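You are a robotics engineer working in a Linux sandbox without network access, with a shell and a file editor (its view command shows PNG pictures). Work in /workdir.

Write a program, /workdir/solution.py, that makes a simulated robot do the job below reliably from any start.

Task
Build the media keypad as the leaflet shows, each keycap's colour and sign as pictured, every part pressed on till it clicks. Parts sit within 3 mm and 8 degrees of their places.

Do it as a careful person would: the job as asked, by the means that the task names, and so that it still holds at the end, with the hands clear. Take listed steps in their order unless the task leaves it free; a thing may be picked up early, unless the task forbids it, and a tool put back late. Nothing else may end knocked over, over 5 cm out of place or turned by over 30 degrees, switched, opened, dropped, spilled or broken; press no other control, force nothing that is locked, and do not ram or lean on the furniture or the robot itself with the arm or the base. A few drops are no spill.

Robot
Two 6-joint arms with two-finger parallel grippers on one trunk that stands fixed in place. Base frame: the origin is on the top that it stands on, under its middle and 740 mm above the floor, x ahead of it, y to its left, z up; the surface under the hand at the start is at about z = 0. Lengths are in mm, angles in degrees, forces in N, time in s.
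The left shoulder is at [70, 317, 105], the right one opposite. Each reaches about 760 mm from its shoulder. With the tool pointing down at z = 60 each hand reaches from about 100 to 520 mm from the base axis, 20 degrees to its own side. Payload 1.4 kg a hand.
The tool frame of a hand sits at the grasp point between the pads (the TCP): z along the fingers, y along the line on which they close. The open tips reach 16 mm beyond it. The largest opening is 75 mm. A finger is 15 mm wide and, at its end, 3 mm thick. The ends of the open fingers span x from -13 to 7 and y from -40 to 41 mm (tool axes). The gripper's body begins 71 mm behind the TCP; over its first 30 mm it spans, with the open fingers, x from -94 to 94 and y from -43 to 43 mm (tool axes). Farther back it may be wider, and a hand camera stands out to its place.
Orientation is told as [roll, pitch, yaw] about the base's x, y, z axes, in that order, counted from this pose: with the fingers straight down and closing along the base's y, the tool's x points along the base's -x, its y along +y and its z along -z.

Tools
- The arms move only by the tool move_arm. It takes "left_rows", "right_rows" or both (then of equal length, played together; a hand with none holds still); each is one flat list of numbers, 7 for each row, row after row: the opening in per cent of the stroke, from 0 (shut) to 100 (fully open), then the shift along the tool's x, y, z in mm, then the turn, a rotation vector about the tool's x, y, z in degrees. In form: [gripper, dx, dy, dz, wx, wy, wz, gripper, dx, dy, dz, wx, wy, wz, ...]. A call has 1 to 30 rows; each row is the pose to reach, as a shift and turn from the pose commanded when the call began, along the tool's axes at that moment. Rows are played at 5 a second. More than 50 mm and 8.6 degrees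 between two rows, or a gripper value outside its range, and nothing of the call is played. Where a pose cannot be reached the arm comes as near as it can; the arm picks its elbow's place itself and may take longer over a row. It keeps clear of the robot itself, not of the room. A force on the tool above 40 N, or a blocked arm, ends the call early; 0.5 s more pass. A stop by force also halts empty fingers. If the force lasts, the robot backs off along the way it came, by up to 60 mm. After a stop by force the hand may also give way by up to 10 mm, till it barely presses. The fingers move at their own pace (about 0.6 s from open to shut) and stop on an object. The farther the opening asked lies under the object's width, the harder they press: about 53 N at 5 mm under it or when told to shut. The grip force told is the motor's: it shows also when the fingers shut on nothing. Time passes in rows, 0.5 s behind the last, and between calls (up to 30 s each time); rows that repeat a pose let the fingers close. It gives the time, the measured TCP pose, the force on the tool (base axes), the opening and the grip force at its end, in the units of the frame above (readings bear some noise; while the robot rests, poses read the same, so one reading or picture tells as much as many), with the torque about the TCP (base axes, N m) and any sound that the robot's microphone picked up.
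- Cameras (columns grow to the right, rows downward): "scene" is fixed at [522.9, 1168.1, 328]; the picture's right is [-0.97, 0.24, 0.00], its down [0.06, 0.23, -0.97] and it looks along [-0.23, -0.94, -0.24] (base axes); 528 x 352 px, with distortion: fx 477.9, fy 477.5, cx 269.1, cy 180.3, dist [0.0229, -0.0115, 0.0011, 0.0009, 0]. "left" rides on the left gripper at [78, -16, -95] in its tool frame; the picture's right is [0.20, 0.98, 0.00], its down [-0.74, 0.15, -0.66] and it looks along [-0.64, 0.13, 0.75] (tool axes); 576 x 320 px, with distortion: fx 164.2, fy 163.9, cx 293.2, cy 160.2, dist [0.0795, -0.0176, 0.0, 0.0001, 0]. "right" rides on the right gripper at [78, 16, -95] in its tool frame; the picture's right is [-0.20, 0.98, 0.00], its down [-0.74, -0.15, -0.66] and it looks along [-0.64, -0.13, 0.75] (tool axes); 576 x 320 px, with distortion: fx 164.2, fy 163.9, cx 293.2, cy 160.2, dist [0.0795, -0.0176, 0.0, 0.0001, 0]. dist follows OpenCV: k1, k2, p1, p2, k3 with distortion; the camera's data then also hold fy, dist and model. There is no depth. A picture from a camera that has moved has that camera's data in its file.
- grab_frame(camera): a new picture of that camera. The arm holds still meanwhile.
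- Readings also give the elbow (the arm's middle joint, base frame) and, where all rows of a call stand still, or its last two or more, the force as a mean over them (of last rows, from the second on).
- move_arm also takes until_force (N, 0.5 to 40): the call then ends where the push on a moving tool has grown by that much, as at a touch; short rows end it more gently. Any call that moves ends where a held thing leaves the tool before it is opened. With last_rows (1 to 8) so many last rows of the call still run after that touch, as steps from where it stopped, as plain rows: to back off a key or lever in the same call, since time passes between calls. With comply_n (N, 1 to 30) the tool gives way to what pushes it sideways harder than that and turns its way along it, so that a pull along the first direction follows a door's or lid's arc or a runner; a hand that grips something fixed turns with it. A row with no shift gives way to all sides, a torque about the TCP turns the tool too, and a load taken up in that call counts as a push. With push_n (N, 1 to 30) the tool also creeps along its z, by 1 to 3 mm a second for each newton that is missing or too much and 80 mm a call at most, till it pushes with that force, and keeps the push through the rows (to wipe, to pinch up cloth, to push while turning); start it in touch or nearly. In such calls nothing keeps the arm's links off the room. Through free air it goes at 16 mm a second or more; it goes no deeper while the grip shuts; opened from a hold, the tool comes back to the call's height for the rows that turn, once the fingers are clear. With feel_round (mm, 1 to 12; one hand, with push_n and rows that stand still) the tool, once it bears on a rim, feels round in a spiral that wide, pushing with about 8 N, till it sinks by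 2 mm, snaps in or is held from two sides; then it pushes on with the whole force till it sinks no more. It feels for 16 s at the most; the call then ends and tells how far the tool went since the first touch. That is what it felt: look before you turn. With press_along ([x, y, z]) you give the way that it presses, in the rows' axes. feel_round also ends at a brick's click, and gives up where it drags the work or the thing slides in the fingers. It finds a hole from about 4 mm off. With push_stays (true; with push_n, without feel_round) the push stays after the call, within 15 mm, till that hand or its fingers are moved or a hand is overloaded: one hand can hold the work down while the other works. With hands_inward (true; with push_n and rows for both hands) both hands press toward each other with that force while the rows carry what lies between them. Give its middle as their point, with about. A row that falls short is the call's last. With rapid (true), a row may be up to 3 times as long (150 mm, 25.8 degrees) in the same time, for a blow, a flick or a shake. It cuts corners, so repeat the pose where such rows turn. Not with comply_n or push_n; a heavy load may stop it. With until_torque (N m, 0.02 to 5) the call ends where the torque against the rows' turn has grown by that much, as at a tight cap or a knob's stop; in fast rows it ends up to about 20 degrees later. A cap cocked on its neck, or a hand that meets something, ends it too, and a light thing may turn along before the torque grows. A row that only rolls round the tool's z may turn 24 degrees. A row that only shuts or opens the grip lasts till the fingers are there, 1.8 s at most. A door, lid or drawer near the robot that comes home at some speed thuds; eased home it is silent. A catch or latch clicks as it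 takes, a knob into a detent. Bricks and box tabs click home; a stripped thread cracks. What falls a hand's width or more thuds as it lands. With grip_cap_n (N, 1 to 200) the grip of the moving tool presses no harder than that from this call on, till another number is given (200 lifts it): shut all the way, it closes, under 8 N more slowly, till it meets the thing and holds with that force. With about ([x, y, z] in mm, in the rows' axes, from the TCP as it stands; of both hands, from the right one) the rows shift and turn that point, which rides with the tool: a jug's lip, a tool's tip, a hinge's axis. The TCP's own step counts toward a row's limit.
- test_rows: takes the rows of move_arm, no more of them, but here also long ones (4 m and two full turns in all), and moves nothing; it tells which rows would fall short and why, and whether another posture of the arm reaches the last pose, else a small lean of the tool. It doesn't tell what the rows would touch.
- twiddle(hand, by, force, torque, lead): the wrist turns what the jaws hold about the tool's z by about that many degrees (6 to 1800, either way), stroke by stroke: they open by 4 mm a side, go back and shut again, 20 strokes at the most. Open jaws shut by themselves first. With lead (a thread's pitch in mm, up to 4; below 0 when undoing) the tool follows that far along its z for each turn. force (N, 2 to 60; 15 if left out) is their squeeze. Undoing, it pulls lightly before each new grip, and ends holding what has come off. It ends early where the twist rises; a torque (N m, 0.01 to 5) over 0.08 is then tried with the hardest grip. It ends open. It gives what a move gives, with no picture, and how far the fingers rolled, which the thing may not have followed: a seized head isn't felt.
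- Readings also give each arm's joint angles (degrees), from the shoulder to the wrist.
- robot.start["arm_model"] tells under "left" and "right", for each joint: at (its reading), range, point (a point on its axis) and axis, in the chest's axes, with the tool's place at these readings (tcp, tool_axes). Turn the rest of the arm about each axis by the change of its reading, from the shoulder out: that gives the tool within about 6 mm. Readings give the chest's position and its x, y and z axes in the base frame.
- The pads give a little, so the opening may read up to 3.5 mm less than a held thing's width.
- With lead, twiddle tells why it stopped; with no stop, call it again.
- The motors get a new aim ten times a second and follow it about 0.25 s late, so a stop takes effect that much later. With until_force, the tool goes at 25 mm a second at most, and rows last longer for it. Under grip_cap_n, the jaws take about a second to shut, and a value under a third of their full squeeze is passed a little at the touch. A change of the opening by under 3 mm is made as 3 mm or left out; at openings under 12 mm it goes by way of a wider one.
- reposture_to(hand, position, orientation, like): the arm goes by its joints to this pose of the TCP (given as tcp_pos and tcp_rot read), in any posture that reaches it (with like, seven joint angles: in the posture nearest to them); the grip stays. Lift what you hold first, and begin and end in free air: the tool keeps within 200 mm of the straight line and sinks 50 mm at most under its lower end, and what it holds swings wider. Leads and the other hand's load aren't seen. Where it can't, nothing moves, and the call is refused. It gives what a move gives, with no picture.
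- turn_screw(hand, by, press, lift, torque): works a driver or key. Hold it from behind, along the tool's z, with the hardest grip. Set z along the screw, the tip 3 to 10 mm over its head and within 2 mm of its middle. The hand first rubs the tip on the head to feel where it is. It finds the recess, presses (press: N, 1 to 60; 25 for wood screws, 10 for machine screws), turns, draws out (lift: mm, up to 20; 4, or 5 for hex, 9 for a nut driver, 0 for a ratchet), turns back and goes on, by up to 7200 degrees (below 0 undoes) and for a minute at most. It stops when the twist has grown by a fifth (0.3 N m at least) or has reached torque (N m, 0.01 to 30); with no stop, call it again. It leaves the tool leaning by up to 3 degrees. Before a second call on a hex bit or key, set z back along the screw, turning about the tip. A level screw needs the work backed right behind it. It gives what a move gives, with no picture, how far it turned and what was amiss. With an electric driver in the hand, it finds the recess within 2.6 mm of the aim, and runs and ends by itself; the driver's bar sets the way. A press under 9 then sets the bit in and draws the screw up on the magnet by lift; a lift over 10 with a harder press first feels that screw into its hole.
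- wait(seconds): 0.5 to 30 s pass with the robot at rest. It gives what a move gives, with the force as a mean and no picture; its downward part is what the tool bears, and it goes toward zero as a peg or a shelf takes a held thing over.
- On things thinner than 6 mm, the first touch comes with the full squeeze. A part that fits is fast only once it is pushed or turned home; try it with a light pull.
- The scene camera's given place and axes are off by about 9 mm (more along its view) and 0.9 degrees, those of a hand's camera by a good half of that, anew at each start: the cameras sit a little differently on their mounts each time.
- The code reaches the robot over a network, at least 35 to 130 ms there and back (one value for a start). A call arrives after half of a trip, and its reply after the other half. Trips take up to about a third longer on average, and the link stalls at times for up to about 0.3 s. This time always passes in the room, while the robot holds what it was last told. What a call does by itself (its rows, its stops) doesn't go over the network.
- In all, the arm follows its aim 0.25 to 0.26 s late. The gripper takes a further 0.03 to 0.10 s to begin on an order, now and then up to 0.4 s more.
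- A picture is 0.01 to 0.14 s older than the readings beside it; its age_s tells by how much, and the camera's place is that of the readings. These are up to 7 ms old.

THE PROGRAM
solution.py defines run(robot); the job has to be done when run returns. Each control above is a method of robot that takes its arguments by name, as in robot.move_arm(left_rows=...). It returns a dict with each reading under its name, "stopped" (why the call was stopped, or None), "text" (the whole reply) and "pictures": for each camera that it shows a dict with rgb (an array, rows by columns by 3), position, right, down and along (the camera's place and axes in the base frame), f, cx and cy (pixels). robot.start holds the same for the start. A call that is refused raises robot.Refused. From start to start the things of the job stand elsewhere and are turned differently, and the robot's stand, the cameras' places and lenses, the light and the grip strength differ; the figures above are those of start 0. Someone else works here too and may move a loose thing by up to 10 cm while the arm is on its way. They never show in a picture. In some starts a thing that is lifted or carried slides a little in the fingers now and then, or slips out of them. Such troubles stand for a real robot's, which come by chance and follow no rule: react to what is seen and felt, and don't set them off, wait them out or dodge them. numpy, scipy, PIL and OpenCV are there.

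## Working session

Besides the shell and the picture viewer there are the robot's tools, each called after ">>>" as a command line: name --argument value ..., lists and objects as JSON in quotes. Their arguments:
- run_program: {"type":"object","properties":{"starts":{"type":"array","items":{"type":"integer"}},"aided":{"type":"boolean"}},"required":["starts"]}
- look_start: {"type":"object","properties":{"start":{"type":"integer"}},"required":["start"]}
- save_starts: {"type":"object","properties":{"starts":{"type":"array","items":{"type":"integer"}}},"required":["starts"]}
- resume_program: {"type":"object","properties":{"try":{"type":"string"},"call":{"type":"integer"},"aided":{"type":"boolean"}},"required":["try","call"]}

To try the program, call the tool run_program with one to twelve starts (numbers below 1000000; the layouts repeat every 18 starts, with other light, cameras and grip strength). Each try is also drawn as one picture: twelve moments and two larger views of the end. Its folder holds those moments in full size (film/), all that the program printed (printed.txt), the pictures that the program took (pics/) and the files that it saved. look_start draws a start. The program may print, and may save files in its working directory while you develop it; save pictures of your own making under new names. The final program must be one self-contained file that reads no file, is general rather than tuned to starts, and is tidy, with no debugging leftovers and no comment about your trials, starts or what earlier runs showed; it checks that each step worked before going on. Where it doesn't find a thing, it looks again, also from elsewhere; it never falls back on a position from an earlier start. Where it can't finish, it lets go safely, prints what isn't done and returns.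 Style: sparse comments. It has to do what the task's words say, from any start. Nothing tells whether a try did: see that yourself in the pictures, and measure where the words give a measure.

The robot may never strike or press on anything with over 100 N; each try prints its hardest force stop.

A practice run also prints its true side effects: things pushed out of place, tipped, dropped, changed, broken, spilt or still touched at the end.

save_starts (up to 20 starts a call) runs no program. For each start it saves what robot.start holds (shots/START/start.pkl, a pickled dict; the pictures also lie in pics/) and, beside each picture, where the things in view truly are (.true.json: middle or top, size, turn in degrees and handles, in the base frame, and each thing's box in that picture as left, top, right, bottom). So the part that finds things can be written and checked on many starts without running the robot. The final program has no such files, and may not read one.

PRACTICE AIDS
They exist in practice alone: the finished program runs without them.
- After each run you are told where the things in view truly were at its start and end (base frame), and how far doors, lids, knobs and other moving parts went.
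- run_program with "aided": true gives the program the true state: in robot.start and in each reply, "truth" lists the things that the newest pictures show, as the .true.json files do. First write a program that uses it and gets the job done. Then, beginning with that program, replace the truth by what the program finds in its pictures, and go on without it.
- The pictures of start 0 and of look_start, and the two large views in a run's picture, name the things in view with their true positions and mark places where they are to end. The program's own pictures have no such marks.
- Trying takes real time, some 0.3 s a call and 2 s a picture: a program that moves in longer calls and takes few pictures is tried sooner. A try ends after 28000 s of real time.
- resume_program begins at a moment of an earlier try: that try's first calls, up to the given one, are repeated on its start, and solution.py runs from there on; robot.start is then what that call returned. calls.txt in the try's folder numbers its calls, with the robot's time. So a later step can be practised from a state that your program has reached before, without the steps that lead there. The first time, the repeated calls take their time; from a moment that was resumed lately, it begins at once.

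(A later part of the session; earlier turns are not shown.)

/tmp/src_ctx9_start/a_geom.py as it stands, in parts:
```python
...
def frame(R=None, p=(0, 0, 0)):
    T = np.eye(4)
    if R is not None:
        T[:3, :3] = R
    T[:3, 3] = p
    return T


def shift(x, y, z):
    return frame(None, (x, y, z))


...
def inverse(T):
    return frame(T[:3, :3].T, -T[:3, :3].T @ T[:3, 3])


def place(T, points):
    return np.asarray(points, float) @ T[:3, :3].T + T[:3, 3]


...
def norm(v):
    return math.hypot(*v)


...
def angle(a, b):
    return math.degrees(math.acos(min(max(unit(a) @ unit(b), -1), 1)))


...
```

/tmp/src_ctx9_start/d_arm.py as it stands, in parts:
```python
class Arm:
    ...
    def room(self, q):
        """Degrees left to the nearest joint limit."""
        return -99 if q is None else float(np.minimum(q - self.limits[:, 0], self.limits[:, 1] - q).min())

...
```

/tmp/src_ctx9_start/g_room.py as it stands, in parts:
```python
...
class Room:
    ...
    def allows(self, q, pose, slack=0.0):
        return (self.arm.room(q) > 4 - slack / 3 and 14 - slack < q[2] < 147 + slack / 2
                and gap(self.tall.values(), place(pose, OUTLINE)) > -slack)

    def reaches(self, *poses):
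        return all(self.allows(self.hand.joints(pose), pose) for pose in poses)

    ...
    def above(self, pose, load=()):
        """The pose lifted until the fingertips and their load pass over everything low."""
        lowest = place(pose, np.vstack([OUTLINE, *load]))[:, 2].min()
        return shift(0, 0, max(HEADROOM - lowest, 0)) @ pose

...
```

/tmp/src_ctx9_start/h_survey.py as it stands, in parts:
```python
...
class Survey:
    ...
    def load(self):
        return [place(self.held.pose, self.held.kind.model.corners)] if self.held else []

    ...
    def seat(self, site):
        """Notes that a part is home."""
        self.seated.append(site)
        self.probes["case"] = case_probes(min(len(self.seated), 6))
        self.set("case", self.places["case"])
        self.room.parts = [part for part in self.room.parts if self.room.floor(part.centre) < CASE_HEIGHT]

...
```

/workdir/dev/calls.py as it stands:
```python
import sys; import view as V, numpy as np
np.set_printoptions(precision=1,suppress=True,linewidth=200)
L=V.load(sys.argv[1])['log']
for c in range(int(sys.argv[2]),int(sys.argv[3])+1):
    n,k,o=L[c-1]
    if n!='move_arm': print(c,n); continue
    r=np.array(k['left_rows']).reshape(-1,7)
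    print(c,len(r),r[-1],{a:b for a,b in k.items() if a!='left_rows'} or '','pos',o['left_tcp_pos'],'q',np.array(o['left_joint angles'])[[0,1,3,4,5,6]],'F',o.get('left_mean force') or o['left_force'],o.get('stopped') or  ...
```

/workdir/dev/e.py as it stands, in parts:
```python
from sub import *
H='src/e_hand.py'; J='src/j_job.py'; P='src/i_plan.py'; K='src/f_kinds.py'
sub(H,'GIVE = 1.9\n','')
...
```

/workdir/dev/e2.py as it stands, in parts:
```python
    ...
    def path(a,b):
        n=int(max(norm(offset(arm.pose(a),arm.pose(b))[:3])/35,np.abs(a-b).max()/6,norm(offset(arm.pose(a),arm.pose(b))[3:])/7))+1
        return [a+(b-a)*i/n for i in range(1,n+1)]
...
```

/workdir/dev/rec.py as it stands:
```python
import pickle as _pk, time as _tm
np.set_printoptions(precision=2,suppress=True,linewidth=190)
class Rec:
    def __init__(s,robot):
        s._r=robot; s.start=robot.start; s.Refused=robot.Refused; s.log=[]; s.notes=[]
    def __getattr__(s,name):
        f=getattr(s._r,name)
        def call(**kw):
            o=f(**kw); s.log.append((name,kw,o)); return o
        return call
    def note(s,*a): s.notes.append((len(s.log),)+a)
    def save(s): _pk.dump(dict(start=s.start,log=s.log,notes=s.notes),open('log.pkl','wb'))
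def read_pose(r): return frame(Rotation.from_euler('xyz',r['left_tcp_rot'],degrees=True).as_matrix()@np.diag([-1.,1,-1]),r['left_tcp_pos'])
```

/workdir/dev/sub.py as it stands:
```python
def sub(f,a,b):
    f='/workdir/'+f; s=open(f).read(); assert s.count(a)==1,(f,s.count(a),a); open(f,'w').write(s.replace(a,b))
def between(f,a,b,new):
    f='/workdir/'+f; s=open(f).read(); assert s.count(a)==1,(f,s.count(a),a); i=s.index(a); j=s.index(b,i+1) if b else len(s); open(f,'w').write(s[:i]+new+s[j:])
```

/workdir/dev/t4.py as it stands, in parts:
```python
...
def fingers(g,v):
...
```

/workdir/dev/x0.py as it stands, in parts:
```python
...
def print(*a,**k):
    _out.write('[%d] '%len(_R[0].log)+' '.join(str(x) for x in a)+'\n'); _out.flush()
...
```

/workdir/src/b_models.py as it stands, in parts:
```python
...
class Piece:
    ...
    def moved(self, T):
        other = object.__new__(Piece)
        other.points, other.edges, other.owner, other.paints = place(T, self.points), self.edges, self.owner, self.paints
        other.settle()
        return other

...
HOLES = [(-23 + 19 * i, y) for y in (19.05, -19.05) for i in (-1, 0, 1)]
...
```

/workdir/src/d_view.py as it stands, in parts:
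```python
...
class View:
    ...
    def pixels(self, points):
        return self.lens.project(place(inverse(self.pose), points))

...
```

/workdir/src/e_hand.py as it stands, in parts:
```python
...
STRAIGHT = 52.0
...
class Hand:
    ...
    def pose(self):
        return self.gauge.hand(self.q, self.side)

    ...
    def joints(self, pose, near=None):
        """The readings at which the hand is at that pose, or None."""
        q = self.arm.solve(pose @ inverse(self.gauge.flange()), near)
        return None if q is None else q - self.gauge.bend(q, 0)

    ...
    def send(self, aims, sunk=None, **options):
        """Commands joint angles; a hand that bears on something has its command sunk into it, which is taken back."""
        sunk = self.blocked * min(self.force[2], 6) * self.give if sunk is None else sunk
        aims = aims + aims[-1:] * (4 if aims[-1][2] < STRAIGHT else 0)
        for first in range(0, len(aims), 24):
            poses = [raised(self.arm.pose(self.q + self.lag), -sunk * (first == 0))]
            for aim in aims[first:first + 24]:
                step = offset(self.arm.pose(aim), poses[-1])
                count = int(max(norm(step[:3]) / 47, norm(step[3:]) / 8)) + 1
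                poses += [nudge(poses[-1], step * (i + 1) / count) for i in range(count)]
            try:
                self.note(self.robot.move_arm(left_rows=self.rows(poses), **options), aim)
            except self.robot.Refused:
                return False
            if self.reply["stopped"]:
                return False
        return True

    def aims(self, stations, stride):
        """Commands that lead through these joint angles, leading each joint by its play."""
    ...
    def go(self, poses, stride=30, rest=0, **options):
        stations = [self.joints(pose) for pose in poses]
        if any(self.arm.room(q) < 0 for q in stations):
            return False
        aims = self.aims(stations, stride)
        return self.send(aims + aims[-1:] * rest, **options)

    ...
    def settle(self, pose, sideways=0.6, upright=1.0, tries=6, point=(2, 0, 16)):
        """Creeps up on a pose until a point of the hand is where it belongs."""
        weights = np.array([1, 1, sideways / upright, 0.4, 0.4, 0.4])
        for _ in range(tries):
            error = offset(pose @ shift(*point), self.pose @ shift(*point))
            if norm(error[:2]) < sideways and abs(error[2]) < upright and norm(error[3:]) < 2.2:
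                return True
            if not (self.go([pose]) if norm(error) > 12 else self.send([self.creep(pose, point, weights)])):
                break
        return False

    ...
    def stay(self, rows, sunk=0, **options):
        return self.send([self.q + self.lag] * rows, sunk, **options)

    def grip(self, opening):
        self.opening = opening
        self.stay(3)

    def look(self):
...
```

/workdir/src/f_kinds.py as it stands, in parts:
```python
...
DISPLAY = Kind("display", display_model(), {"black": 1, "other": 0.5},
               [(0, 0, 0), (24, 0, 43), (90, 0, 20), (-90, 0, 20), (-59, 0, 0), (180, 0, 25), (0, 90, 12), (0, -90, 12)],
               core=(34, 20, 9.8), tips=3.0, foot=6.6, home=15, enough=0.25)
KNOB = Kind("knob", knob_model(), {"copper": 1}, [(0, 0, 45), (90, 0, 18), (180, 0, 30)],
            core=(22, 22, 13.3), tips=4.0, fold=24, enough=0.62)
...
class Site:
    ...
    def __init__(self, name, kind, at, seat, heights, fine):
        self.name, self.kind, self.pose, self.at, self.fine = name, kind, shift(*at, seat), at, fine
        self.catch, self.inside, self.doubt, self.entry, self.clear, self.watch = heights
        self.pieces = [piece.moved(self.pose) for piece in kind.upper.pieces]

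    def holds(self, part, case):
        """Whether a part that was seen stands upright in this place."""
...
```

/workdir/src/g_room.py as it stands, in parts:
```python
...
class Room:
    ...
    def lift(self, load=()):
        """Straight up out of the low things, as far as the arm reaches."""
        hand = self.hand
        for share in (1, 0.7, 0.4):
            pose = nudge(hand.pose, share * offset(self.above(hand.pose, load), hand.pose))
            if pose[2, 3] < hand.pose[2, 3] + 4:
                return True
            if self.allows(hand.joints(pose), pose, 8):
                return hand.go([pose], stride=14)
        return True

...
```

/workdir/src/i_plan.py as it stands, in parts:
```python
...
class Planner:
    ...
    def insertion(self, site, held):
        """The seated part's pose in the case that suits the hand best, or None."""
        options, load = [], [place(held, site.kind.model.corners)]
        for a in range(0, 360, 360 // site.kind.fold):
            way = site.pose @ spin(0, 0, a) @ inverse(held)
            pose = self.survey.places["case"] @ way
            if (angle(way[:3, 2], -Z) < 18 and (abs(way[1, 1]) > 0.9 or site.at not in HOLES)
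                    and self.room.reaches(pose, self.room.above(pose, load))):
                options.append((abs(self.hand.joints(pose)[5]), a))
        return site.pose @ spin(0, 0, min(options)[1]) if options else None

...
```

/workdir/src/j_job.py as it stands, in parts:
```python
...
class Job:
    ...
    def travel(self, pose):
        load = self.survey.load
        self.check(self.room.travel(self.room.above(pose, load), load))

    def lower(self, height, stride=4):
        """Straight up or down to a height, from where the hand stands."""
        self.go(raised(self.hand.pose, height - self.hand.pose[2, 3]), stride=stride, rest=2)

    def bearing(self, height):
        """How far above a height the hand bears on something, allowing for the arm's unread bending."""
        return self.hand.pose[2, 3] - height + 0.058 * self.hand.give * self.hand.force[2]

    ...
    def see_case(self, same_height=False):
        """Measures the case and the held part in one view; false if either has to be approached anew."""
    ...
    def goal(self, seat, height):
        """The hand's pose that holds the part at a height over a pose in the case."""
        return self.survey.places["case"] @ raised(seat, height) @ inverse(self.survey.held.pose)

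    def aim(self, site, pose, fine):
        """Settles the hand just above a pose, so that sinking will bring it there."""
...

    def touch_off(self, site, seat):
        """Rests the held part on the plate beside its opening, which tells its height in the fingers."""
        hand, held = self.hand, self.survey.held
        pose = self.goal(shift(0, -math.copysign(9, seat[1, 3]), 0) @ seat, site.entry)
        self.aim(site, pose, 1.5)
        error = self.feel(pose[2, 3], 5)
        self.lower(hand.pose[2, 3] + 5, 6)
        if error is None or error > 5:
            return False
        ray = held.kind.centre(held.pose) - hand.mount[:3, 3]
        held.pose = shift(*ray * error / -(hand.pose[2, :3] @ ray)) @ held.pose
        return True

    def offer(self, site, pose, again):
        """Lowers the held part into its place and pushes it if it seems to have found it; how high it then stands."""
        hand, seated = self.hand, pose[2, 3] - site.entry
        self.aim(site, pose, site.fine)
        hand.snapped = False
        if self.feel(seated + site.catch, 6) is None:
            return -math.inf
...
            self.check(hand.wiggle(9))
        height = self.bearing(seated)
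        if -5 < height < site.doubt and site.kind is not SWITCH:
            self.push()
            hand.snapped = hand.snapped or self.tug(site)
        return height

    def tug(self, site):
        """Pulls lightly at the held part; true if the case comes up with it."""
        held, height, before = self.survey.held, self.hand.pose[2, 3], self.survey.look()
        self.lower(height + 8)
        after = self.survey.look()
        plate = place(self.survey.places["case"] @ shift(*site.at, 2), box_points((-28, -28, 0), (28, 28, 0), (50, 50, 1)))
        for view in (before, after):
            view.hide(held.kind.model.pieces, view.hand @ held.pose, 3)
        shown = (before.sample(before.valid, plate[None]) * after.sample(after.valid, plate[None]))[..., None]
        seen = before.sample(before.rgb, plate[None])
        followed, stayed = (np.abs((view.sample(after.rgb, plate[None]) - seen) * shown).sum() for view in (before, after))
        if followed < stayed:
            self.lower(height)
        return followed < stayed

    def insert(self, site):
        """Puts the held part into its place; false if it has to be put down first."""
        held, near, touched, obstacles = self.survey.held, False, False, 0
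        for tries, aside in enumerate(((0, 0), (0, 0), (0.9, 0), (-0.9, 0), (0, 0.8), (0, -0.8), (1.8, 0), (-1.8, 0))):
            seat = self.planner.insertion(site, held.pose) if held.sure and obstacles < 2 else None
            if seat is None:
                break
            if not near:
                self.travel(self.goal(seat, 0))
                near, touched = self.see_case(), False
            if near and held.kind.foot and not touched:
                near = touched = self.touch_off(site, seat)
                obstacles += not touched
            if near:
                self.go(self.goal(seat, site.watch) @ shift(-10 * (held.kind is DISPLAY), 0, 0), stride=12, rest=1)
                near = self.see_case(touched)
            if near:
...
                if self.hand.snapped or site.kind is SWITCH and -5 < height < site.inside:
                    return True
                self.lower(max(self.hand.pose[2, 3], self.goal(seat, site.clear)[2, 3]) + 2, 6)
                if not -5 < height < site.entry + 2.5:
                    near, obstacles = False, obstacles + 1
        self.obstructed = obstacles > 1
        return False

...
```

```bash
cd /workdir/dev; python calls.py 031_start179 74 85 | cut -c1-175;  python calls.py 031_start177 110 115 | cut -c1-175; cat > t72.py <<'E'
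from lib import *
import glob
R={'close':[], 'open':[], 'stay':[]}
for d in sorted(glob.glob('/workdir/runs/031_*')):
    L=[x for x in V.load(d.split('/')[-1])['log'] if x[0]=='move_arm']
    for (n0,k0,o0),(n,k,o) in zip(L,L[1:]):
        r=np.array(k['left_rows']).reshape(-1,7)
        if len(k)>1 or np.abs(r[:,1:]).max()>0.01: continue
        F=(o0.get('left_mean force') or o0['left_force'])
        if F[2]>2.2: continue
        dw=o['left_width']-o0['left_width']
        kind='close' if dw<-3 and 10<o['left_width']<35 and r[0,0]==0 else 'open' if abs(dw)>3 else 'stay'
        R[kind].append((F[2],*(np.array(o['left_tcp_pos'])-o0['left_tcp_pos'])))
for k,A in R.items():
    A=np.array(A); p=np.polyfit(A[:,0],A[:,3],1); print(k,len(A),'sd xyz',A[:,1:].std(0),'mean',A[:,1:].mean(0),'dz = F*',p,'resid',np.std(A[:,3]-np.polyval(p,A[:,0])))
E
python t72.py
```

```text
74 6 [32.9 -4.6 -1.6  7.3 -0.9  0.5  1.3]  pos [534.8, 423.0, 39.4] q [-14.1  51.8  48.2  72.2  78.4 -59.7] F [2.78, 0.86, 0.55]  
75 5 [32.9  1.  -2.6  6.6  0.8  0.2 -0.3]  pos [532.2, 420.3, 33.4] q [-13.9  51.5  50.2  71.1  78.3 -59.5] F [-0.36, 0.03, -0.33]  
76 5 [32.9 -0.5  4.9 -5.8 -1.3 -0.2 -0.1]  pos [533.9, 421.7, 35.9] q [-13.9  51.4  49.7  71.1  78.6 -59.5] F [-1.35, -0.03, -0.56]  
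77 10 [32.9 12.9 -6.2 39.8  1.7  1.  -0.4]  pos [532.1, 421.7, 16.9] q [-14.   51.2  54.5  66.9  78.5 -59.5] F [2.61, 0.44, 7.69]  
78 4 [ 32.9 -10.2   3.3 -35.7  -1.3  -0.8   0.3]  pos [531.5, 422.0, 28.9] q [-14.   51.1  51.9  69.6  78.6 -59.5] F [-1.05, -0.38, -0.61]  
79 1 [32.9  5.3  0.  14.3  0.3  0.4 -0. ]  pos [535.5, 423.7, 27.1] q [-14.1  51.1  52.3  68.2  78.6 -59.5] F [0.8, -0.1, 0.7]  
80 1 [32.9  2.8 -1.7  4.7  0.4  0.3 -0.1]  pos [532.2, 422.1, 17.7] q [-14.   51.1  54.5  66.8  78.6 -59.5] F [1.3, -0.5, 2.7]  
81 1 [ 32.9  -6.4   3.1 -16.7  -0.7  -0.4   0.2]  pos [533.8, 423.4, 33.0] q [-14.1  51.1  51.   69.9  78.6 -59.5] F [0.8, -0.2, 0.0]  
82 1 [32.9  6.1 -2.2 14.9  0.6  0.4 -0.2]  pos [534.1, 425.1, 24.2] q [-14.2  51.2  52.9  67.8  79.  -59.5] F [0.3, 0.0, 0.9]  
83 1 [32.9 -0.8 -1.9  1.9  0.6 -0.7 -0.1]  pos [532.9, 424.3, 20.3] q [-14.2  51.1  53.8  67.2  78.7 -59.5] F [3.3, 1.3, 0.7]  
84 3 [0. 0. 0. 0. 0. 0. 0.]  pos [532.7, 423.7, 19.5] q [-14.2  51.2  53.9  67.2  78.5 -59.5] F [0.66, 0.15, 0.28]  
85 grab_frame
110 11 [74.7  4.8 33.6 23.   2.1  3.4 19.4]  pos [580.8, 377.5, 74.3] q [   1.    55.4   39.3   79.3  105.7 -103.1] F [-4.18, 0.09, -0.92]  
111 8 [ 74.7 -11.7  -0.3  14.4  -0.5   0.   -0.1]  pos [578.0, 374.2, 46.2] q [   1.3   55.2   45.9   74.3  105.8 -102.9] F [3.95, -0.11, 0.55]  
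112 6 [74.7  0.   0.   0.   0.   0.   0. ]  pos [577.9, 374.1, 46.2] q [   1.4   55.2   45.9   74.3  105.8 -102.9] F [3.31, -0.01, 0.66]  
113 grab_frame
114 7 [32.9  0.   0.   0.   0.   0.   0. ]  pos [577.5, 374.1, 46.0] q [   1.4   55.    46.4   74.   105.8 -102.9] F [3.44, -0.05, 0.38]  
115 3 [32.9 -5.4  4.6  1.8 -2.1 -0.3  3.6]  pos [580.3, 371.9, 43.6] q [   1.5   52.    52.6   68.8  105.6 -106.4] F [5.2, -0.3, 0.7]  
close 156 sd xyz [0.5  0.61 0.73] mean [ 0.16 -0.12  0.24] dz = F* [-0.5   0.13] resid 0.6433775562972363
open 340 sd xyz [1.04 0.67 1.39] mean [-0.55 -0.12 -0.65] dz = F* [-0.73 -0.31] resid 1.2150884466656873
stay 47 sd xyz [0.09 0.09 0.08] mean [0.01 0.01 0.  ] dz = F* [-0.05  0.01] resid 0.06859913622288631
```

```bash
cd /workdir && cat > /tmp/e3.py <<'E'
import sys; sys.path.insert(0,'/workdir/dev')
from sub import *
f='src/e_hand.py'
sub(f,"aims = aims + aims[-1:] * (4 if aims[-1][2] < STRAIGHT else 0)","aims = aims + aims[-1:] * int(np.clip(4 + (STRAIGHT - aims[-1][2]) / 6, 0, 4))")
sub(f,"(self.go([pose]) if norm(error) > 12","(self.go([pose], stride=8) if norm(error) > 12")
sub(f,'''        self.opening = opening
        self.stay(3)
''','''        """Moves the fingers with the joints mid-play, or their shudder would shift the arm."""
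        self.opening = opening
        self.send([self.q] * 3, 0)
''')
sub('src/g_room.py','''            if self.allows(hand.joints(pose), pose, 8):
''','''            q = hand.joints(pose)
            if self.allows(q, pose, 8) and (q[2] > 32 or share < 0.5):
''')
f='src/j_job.py'
between(f,'    def touch_off(self','        self.aim(site, pose, 1.5)','''    def touch_off(self, site, pose):
        """Rests the held part on the bare plate, which tells its height in the fingers."""
        hand, held = self.hand, self.survey.held
''')
sub(f,'''        self.lower(hand.pose[2, 3] + 5, 6)
        if error is None''','''        self.lower(hand.pose[2, 3] + (5 if held.kind.foot else 24), 6)
        if error is None''')
sub(f,'''            if not near:
                self.travel(self.goal(seat, 0))
                near, touched = self.see_case(), False
            if near and held.kind.foot and not touched:
                near = touched = self.touch_off(site, seat)
                obstacles += not touched
            if near:
                self.go(self.goal(seat, site.watch) @ shift(-10 * (held.kind is DISPLAY), 0, 0), stride=12, rest=1)
                near = self.see_case(touched)
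''','''            if not near:
                bare = frame(seat[:3, :3], site.bare)
                self.travel(self.goal(bare, 0))
                near = self.see_case() and self.touch_off(site, self.goal(bare, 0))
                obstacles += not near
            if near:
                self.go(self.goal(seat, site.watch) @ shift(-10 * (held.kind is DISPLAY), 0, 0), stride=12, rest=1)
                near = self.see_case(same_height=True)
''')
sub(f,"held, near, touched, obstacles = self.survey.held, False, False, 0","held, near, obstacles = self.survey.held, False, 0")
sub(f,"obstacles < 2 else None","obstacles < 3 else None")
sub(f,"self.obstructed = obstacles > 1","self.obstructed = obstacles > 2")
sub(f,"hand.snapped = hand.snapped or self.tug(site)","hand.snapped = hand.snapped or self.bearing(seated) < 1.5 and self.tug(site)")
between(f,'    def tug(self, site):','    def insert(self','''    def tug(self, site):
        """Pulls lightly at the held part; true if the case comes up with it."""
        survey, height, before = self.survey, self.hand.pose[2, 3], self.survey.look()
        case = survey.fit("case", before, survey.places["case"], (3, 3, 0.1, 0.1, 0.1, 2)).pose
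        self.lower(height + 9)
        after = survey.look()
        guesses = [case, after.hand @ inverse(before.hand) @ case]
        fit = min((survey.fit("case", after, guess, (3, 2), prior=guess) for guess in guesses), key=lambda fit: fit.cost / fit.area)
        stayed, followed, seen = (after.pixels(place(pose, site.pose[:3, 3])) for pose in (*guesses, fit.pose))
        fast = norm(seen - followed) < norm(seen - stayed)
        if fast:
            self.lower(height)
        return fast

''')
f='src/f_kinds.py'
sub(f,'''        self.pieces = [piece.moved(self.pose) for piece in kind.upper.pieces]
''','''        self.pieces = [piece.moved(self.pose) for piece in kind.upper.pieces]
        self.bare = (at[0], at[1] - math.copysign(9, at[1]), kind.foot) if kind.foot else (54, -36, 0) if kind is KNOB else (38, 12, 0)
''')
f='src/i_plan.py'
sub(f,'''            pose = self.survey.places["case"] @ way
            if (angle(way[:3, 2], -Z) < 18 and (abs(way[1, 1]) > 0.9 or site.at not in HOLES)
                    and self.room.reaches(pose, self.room.above(pose, load))):''','''            pose, bare = (self.survey.places["case"] @ shift(*step) @ way for step in (0 * Z, site.bare - site.pose[:3, 3]))
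            if (angle(way[:3, 2], -Z) < 18 and (abs(way[1, 1]) > 0.9 or site.at not in HOLES)
                    and self.room.reaches(pose, self.room.above(pose, load), self.room.above(bare, load))):''')
E
python /tmp/e3.py; sed -n '/def insert/,/def push/p' src/j_job.py; sed -n '/^def case_model/,$p' src/b_models.py
```

```text
    def insert(self, site):
        """Puts the held part into its place; false if it has to be put down first."""
        held, near, obstacles = self.survey.held, False, 0
        for tries, aside in enumerate(((0, 0), (0, 0), (0.9, 0), (-0.9, 0), (0, 0.8), (0, -0.8), (1.8, 0), (-1.8, 0))):
            seat = self.planner.insertion(site, held.pose) if held.sure and obstacles < 3 else None
            if seat is None:
                break
            if not near:
                bare = frame(seat[:3, :3], site.bare)
                self.travel(self.goal(bare, 0))
                near = self.see_case() and self.touch_off(site, self.goal(bare, 0))
                obstacles += not near
            if near:
                self.go(self.goal(seat, site.watch) @ shift(-10 * (held.kind is DISPLAY), 0, 0), stride=12, rest=1)
                near = self.see_case(same_height=True)
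            if near:
                height = self.offer(site, self.goal(seat, site.entry) @ shift(*aside, 0), tries > 0)
                if self.hand.snapped or site.kind is SWITCH and -5 < height < site.inside:
                    return True
                self.lower(max(self.hand.pose[2, 3], self.goal(seat, site.clear)[2, 3]) + 2, 6)
                if not -5 < height < site.entry + 2.5:
                    near, obstacles = False, obstacles + 1
        self.obstructed = obstacles > 2
        return False

    def push(self):
def case_model(extra=()):
    """The plate's openings only: its glossy rim shows no steady edge."""
    pieces = [Piece([oblong(-1, 140, 100)], "mask"), Piece([oblong(-0.5, 116, 66, (0, 3))], "plate"),
              Piece([oblong(0.01, 11.2, 2.8, SLOT)], "black"),
              Piece([circle(0, 13, SHAFT), circle(14, 9, SHAFT)], "mask")]
    return Model(pieces + [Piece([oblong(0.01, 13.5, at=at)], "hole") for at in HOLES] + list(extra))


def holder_model():
    pieces = [Piece([oblong(-14, 212, 108), oblong(-6, 204, 100)], "mask"),
              Piece([oblong(-6, 204, 100), oblong(0, 204, 100)], "side", top="top"),
              Piece([oblong(0.01, 11.2, 2.8, (72, 5.1))], "black")]
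    return Model(pieces + [Piece([oblong(0.01, 14, at=at)], "hole") for at in SOCKETS])


FINGER = np.array([(-52, -64, 8, 3.3, 24.9, 3.8), (-25, -41.2, 8.45, 1.36, 12.8, 2.26),
                   (-5, -22, 6.9, 0.26, 6.9, 0.34), (16, -4.2, 7.9, 0, 2.77, 0)])


def finger_pieces(width, paint="finger", more=0.0):
    """Both fingers in the hand's frame, as wedges from the root to the tip."""
    sections = FINGER.copy()
    sections[-1, 0] += more
    pieces = []
    for side in (1, -1):
        rings = [[(x, side * (width / 2 + y), z) for x, y in (
            (front + more, outer + more), (back - more, rear + 1 + more), (back - more, rear - more),
            (front + more, inner - more))][::side] for z, back, front, inner, outer, rear in sections]
        pieces += [Piece(pair, paint) for pair in zip(rings, rings[1:])]
    return pieces + [Piece([oblong(-90, 20, 130 + width, (10, 0)), oblong(-50, 20, 130 + width, (10, 0))], "mask")]
```

```bash
cd /workdir && cat dev/mk.sh && cat dev/f1.py && wc -l src/*.py && ls runs | tail -15
```

```text
#!/bin/bash
cd /workdir; cat src/[a-y]_*.py dev/rec.py dev/x0.py dev/$1.py > solution.py; python -c "compile(open('solution.py').read(),'s','exec')"
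def work(job): job.work()
   105 src/a_geom.py
   137 src/b_models.py
   220 src/c_fit.py
    66 src/d_arm.py
   121 src/d_view.py
   269 src/e_hand.py
   190 src/f_kinds.py
    36 src/f_things.py
   160 src/g_room.py
   222 src/h_survey.py
   177 src/i_plan.py
   382 src/j_job.py
     4 src/z_run.py
  2089 total
030_start150
030_start151
030_start155
030_start157
030_start158
030_start160
031_start150
031_start151
031_start162
031_start170
031_start171
031_start172
031_start174
031_start177
031_start179
```

```bash
cd /workdir && cat src/j_job.py src/z_run.py
```

```text
class Mishap(Exception):
    """Something did not go as planned; the step is begun anew."""


class Job:
    """Picks each part, turns it handy if need be, and presses it home."""

    def __init__(self, robot):
        self.survey = Survey(robot)
        self.hand, self.room, self.planner = self.survey.hand, self.survey.room, Planner(self.survey)
        self.obstructed = False

    def check(self, arrived=True):
        if self.survey.held and self.hand.width < 1.5:
            raise Mishap("it slipped out")
        if not arrived:
            raise Mishap("the arm did not get there")

    def go(self, pose, **options):
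        self.check(self.hand.go([pose], **options))

    def travel(self, pose):
        load = self.survey.load
        self.check(self.room.travel(self.room.above(pose, load), load))

    def lower(self, height, stride=4):
        """Straight up or down to a height, from where the hand stands."""
        self.go(raised(self.hand.pose, height - self.hand.pose[2, 3]), stride=stride, rest=2)

    def bearing(self, height):
        """How far above a height the hand bears on something, allowing for the arm's unread bending."""
        return self.hand.pose[2, 3] - height + 0.058 * self.hand.give * self.hand.force[2]

    def feel(self, height, beyond=4):
        """Goes on down till it bears on something; how far above a height that was, or None."""
        hand = self.hand
        for _ in range(5):
            left = hand.pose[2, 3] - height
            if hand.force[2] > 3.2:
                return self.bearing(height)
            if left < -beyond:
                break
            self.check(hand.sink(1.6 * hand.give if hand.blocked else max(left, 0) + 1 + 3.2 * hand.give))
        return None

    def wanted(self):
        return list({site.kind.name: site.kind for site in SITES if site not in self.survey.seated}.values())

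    def refresh(self, near):
        """Finds the holder and the tray anew if they lay near a point."""
        for name in ("holder", "tray"):
            if self.room.low[name][0].gap([near]) < 110:
                self.survey.notice(self.survey.find(name), self.wanted())

    def hunt(self, kind):
        """Looks over the table till a part of a kind is seen."""
        self.hand.opening = 75
        for yaw in (0, 60, -60):
            for view in self.survey.sweep(yaw):
                if any(part.kind is kind for part in self.survey.notice(view, self.wanted())):
                    return
            self.survey.mistaken, self.survey.dropped = [], True
        raise Stuck(f"no {kind.name} is to be seen")

    def choose(self, kind):
        """The handiest part of a kind, or the likeliest if there is only one such; any on the case goes first."""
        def effort(part):
            tried = sum(norm((pose[:3, 3] - part.centre)[:2]) < 30 for pose in self.planner.failed)
            far = norm(part.centre - self.room.arm.root) - 300 * min(part.merit, 0.5)
            on_case = self.room.floor(part.centre) == CASE_HEIGHT
            return (far if kind is SWITCH else -1000 * part.refine().merit) + 400 * tried - 1500 * on_case

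        if not any(part.kind is kind for part in self.room.parts):
            self.hunt(kind)
        return min((part for part in self.room.parts if part.kind is kind), key=effort).refine()

    def examine(self, view, kind, near):
        """The part of a kind nearest to a point, measured closely and with its neighbours noted, or None."""
        for name in self.survey.HEIGHTS:
            if self.room.low[name][0].gap([near]) < (45 if name == "holder" else 12):
                self.survey.track(name, view)
        centre = near
        for kinds, radius in ((self.wanted(), 55), ([kind], 130), (self.wanted(), 55)):
            parts = [part for part in self.survey.notice(view, kinds, centre, radius) if part.kind is kind]
            part = min(parts, key=lambda part: norm(part.centre - near), default=None)
            if part and radius < 100 and norm(part.centre - centre) < 30:
                return part if part.refine().merit > 0.08 else None
            centre = part.centre if part and radius > 100 else centre
        return None

    def hover(self, grasp):
        """Brings the open fingers over a grasp, high enough for the camera to look down on the part."""
        hand, point = self.hand, grasp.core[:3, 3]
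        hand.opening = max(grasp.opening, 56)
        self.planner.failed.append(grasp.pose)
        self.travel(grasp.pose)
        self.planner.failed.pop()
        tips, eye = place(grasp.pose, fingers_at(grasp.opening, hand.opening)), (grasp.pose @ hand.mount)[:3, 3] - point
        clear = max([24] + [block.under(tips, 15).max() for block in self.room.blocks(point)]) + 4 - tips[:, 2].min()
        heights = np.linspace(max(0.68 * norm(eye[:2]) - eye[2], clear), clear, 4)
        self.go(raised(grasp.pose, next((h for h in heights if self.room.reaches(raised(grasp.pose, h))), clear)), rest=1)

    def approach(self, site):
        """Measures a part from close by and brings the fingers over it; there is no grasp if it stands in its place."""
        part = known = self.choose(site.kind)
        over, steady, yaws = None, False, [50, 0]
        for looks in range(6):
            grasp = part and self.planner.grasp(site, part.pose, part, like=over)
            if grasp:
                step = offset(grasp.pose, over.pose) if over else np.full(6, 99)
                if norm(step[:2]) < 8 and norm(step[3:]) < 15:
                    return part, grasp
                self.hover(grasp)
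                if steady and looks > 1:
                    return part, grasp
                view = self.survey.look()
            elif yaws:
                self.hand.opening = 75
                view = self.survey.look_at(known.centre, 55, yaws.pop(), 10, 30)
            else:
                break
            over, part = grasp, self.examine(view, site.kind, known.centre)
            if part and site.holds(part, self.survey.places["case"]):
                return part, None
            steady, known = part and norm(part.centre - known.centre) < 7, part or known
        if part:
            self.planner.failed.append(part.pose)
        else:
            self.room.parts = [other for other in self.room.parts
                               if other.kind is not known.kind or norm((other.centre - known.centre)[:2]) > 15]
            self.survey.mistaken.append(known)
        self.refresh(known.centre)
        raise Mishap("no way to grasp it" if part else "it is not where it was")

    def take(self, part, grasp):
        kind, hand, pose, goal = part.kind, self.hand, part.pose, grasp.pose
        hand.grip(grasp.opening)
        over = 2 * part.block.half[2] + 2.5 - place(goal, fingers_at(grasp.opening))[:, 2].min()
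        self.go(raised(goal, over))
        hand.settle(raised(goal, over), 0.3 * grasp.spare, 2.0)
        tried = sum(norm((other[:3, 3] - goal[:3, 3])[:2]) < 20 for other in self.planner.failed)
        self.planner.failed.append(goal)
        if grasp.drop is None:
            self.lower(goal[2, 3])
            height, error = hand.pose[2, 3] - goal[2, 3] if hand.blocked else 0, 0
        else:
            self.lower(goal[2, 3] - grasp.drop - 1 - 3.2 * hand.give)
            height = self.feel(goal[2, 3] - grasp.drop)
            height = error = -3 if height is None else height
        if height > 3.5 + 1.5 * tried:
            raise Mishap("a finger met something")
        pose = kind.sighted(pose, part.eye, part.centre, part.floor[0] + error, part.floor[1])
        goal = shift(*(pose - part.pose)[:3, 3]) @ goal
        self.lower(goal[2, 3])
        hand.settle(goal, 0.45 * grasp.spare, 0.6 if kind is SWITCH else 0.9, 5)
        hand.grip(0)
        if hand.width < 1.5:
            hand.grip(grasp.opening)
            raise Mishap("the fingers shut on nothing")
        self.planner.failed.pop()
        self.room.parts.remove(part)
        sure = -2.2 < hand.width - grasp.width < 0.3 and (not part.leans or kind is DISPLAY)
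        self.survey.held, view = Held(kind, grasp.held(hand.pose, pose), sure, part.votes), self.survey.look()
        upright = not part.leans and pose[2, 2] > 0.99
        self.measure_hold(view, kind.upper if upright else kind.model, (3, 0.3, 0.1, 0.3, 0.3 if upright else 4, 0.7))
        self.survey.held.reread(view)
        self.check(self.room.lift(self.survey.load))

    def measure_hold(self, view, model, slack):
        """Fits the held part in a view; the slack runs across, along the closing line, and down."""
        held, axes = self.survey.held, hand_frame(view.hand[:3, 1], 0)[:3, :3]
        stiffness = np.kron(np.eye(2), axes) @ np.diag(1 / np.square(slack)) @ np.kron(np.eye(2), axes.T)
        guess = view.hand @ held.pose
        around = place(guess, held.kind.model.corners)
        fit = min((Fit(model, [view], shift(*axes[:, 0] * aside) @ guess, stiffness, ((1, 12),), guess, around)
                   for aside in (0, 2, -2)), key=lambda fit: fit.cost)
        held.pose, step = inverse(view.hand) @ fit.pose, offset(fit.pose, guess)
        held.sure &= abs(step[5]) < 2.7 and (norm(step[:2]) < 5 or model is held.kind.model)

    def set_down(self, site):
        held, hand = self.survey.held, self.hand
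        pose, rest = self.planner.put_down(site, held)
        self.planner.left.append(pose)
        self.travel(pose)
        self.go(raised(pose, 7), stride=15)
        self.lower(pose[2, 3] - 6)
        height = self.feel(pose[2, 3])
        if height is not None and height > 6:
            self.planner.failed.append(pose)
            raise Mishap("something lies in the way")
        hand.ease()
        self.let_go(10)
        self.room.parts.append(Part(held.kind, rest))

    def let_go(self, more):
        self.survey.held = None
        self.hand.grip(self.hand.width + more)

    def see_case(self, same_height=False):
        """Measures the case and the held part in one view; false if either has to be approached anew."""
        view, held = self.survey.look(), self.survey.held
        if not self.survey.track("case", view, same_height):
            self.survey.track("case", self.survey.find("case"))
            return False
        before = held.pose
        self.measure_hold(view, held.kind.upper, (3, 0.2, 0.1, 0.3, 0.3, 0.5))
        if norm(offset(held.pose, before)[:3]) < 0.7:
            held.pose = before
        return not held.reread(view) and held.sure

    def goal(self, seat, height):
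        """The hand's pose that holds the part at a height over a pose in the case."""
        return self.survey.places["case"] @ raised(seat, height) @ inverse(self.survey.held.pose)

    def aim(self, site, pose, fine):
        """Settles the hand just above a pose, so that sinking will bring it there."""
        hand, held = self.hand, self.survey.held
        foot = place(held.pose, (0, 0, -held.kind.foot))
        drift = hand.slant(place(hand.pose, foot)) * (site.entry - site.clear)
        if norm(offset(pose, hand.pose)[:3]) > site.clear - site.entry + 6:
            self.go(raised(pose, site.clear - site.entry + 2), stride=12)
        hand.settle(shift(*drift) @ pose, fine, 1.2, 8, foot)

    def touch_off(self, site, pose):
        """Rests the held part on the bare plate, which tells its height in the fingers."""
        hand, held = self.hand, self.survey.held
        self.aim(site, pose, 1.5)
        error = self.feel(pose[2, 3], 5)
        self.lower(hand.pose[2, 3] + (5 if held.kind.foot else 24), 6)
        if error is None or error > 5:
            return False
        ray = held.kind.centre(held.pose) - hand.mount[:3, 3]
        held.pose = shift(*ray * error / -(hand.pose[2, :3] @ ray)) @ held.pose
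        return True

    def offer(self, site, pose, again):
        """Lowers the held part into its place and pushes it if it seems to have found it; how high it then stands."""
        hand, seated = self.hand, pose[2, 3] - site.entry
        self.aim(site, pose, site.fine)
        hand.snapped = False
        if self.feel(seated + site.catch, 6) is None:
            return -math.inf
        if (-5 if again and site.kind is not SWITCH else site.inside) < self.bearing(seated) < site.entry + 2:
            self.check(hand.wiggle(9))
        height = self.bearing(seated)
        if -5 < height < site.doubt and site.kind is not SWITCH:
            self.push()
            hand.snapped = hand.snapped or self.bearing(seated) < 1.5 and self.tug(site)
        return height

    def tug(self, site):
        """Pulls lightly at the held part; true if the case comes up with it."""
        survey, height, before = self.survey, self.hand.pose[2, 3], self.survey.look()
        case = survey.fit("case", before, survey.places["case"], (3, 3, 0.1, 0.1, 0.1, 2)).pose
        self.lower(height + 9)
        after = survey.look()
        guesses = [case, after.hand @ inverse(before.hand) @ case]
        fit = min((survey.fit("case", after, guess, (3, 2), prior=guess) for guess in guesses), key=lambda fit: fit.cost / fit.area)
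        stayed, followed, seen = (after.pixels(place(pose, site.pose[:3, 3])) for pose in (*guesses, fit.pose))
        fast = norm(seen - followed) < norm(seen - stayed)
        if fast:
            self.lower(height)
        return fast

    def insert(self, site):
        """Puts the held part into its place; false if it has to be put down first."""
        held, near, obstacles = self.survey.held, False, 0
        for tries, aside in enumerate(((0, 0), (0, 0), (0.9, 0), (-0.9, 0), (0, 0.8), (0, -0.8), (1.8, 0), (-1.8, 0))):
            seat = self.planner.insertion(site, held.pose) if held.sure and obstacles < 3 else None
            if seat is None:
                break
            if not near:
                bare = frame(seat[:3, :3], site.bare)
                self.travel(self.goal(bare, 0))
                near = self.see_case() and self.touch_off(site, self.goal(bare, 0))
                obstacles += not near
            if near:
                self.go(self.goal(seat, site.watch) @ shift(-10 * (held.kind is DISPLAY), 0, 0), stride=12, rest=1)
                near = self.see_case(same_height=True)
            if near:
                height = self.offer(site, self.goal(seat, site.entry) @ shift(*aside, 0), tries > 0)
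                if self.hand.snapped or site.kind is SWITCH and -5 < height < site.inside:
                    return True
                self.lower(max(self.hand.pose[2, 3], self.goal(seat, site.clear)[2, 3]) + 2, 6)
                if not -5 < height < site.entry + 2.5:
                    near, obstacles = False, obstacles + 1
        self.obstructed = obstacles > 2
        return False

    def push(self):
        for force in (20, 30):
            if not self.hand.snapped:
                self.check(self.hand.stay(7, push_n=force, press_along=(-self.hand.pose[2, :3]).tolist()))
        self.hand.ease()

    def press(self, site):
        """Presses on a part in its place with shut fingertips; false if they do not meet it where they should."""
        hand, kind = self.hand, site.kind
        top = place(self.survey.places["case"] @ site.pose, (0, 0, kind.high[2] - 0.8 * (kind is SWITCH)))
        pose = frame(hand.pose[:3, :3], top) @ shift(-1.85, 0, -16.8)
        self.lower(pose[2, 3] + 11, 6)
        hand.grip(0)
        hand.settle(shift(*hand.slant(top) * -4) @ raised(pose, 1.5), 1.2, 1.8)
        height = self.feel(pose[2, 3] + 1.5)
        met = height is not None and -4 < height < 4
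        if met:
            self.push()
        return met

    def fasten(self, site):
        """Lets go of a part in its place, and presses on it if it has not clicked yet."""
        self.hand.ease()
        self.let_go(12)
        if not self.hand.snapped:
            self.press(site)
        if not self.hand.snapped:
            self.survey.dropped = True
            self.room.parts.append(Part(site.kind, self.survey.places["case"] @ site.pose))
            raise Mishap("no click was heard")

    def recover(self):
        held = self.survey.held
        if held and self.hand.width < 1.5:
            self.survey.held, self.survey.dropped = None, True
            self.room.parts.append(Part(held.kind, held.kind.settled(self.hand.pose @ held.pose)[0]))
        self.room.lift(self.survey.load)

    def attempt(self, site):
        """One round of fetching a part and fitting it; true if it is home."""
        survey = self.survey
        if survey.held is None:
            part, grasp = self.approach(site)
            if grasp is None:
                return self.press(site)
            self.take(part, grasp)
        if self.insert(site):
            self.fasten(site)
            return True
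        self.set_down(site)
        if self.obstructed:
            self.hand.opening, survey.dropped, survey.mistaken = 75, True, []
            for yaw in (0, 70, -70):
                view = survey.look_at(survey.places["case"][:3, 3], 70, yaw)
                survey.track("case", view)
                survey.notice(view, [site.kind], survey.places["case"][:3, 3], 90)
        return False

    def mount(self, site):
        self.planner.left, self.survey.dropped = [], False
        for _ in range(16):
            try:
                if self.attempt(site):
                    self.survey.seat(site)
                    self.room.lift()
                    return
            except Mishap as mishap:
                print(f"{site.name}: {mishap}; trying again")
                self.recover()
        raise Stuck(f"the {site.name} could not be fitted")

    def withdraw(self):
        """Puts down what is held and leaves the hand clear."""
        try:
            if self.survey.held:
                self.set_down(SITES[len(self.survey.seated)])
        except (Mishap, Stuck):
            self.let_go(10)
        self.room.lift()
        self.hand.go([raised(self.hand.pose, 40)])

    def work(self):
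        try:
            self.survey.begin()
            for site in SITES:
                self.mount(site)
        except Stuck as stuck:
            print(f"Stopped: {stuck}.")
        self.withdraw()
        missing = [site.name for site in SITES if site not in self.survey.seated]
        print("Not fitted: " + ", ".join(missing) if missing else "The keypad is built.")


def run(robot):
    Job(robot).work()
```

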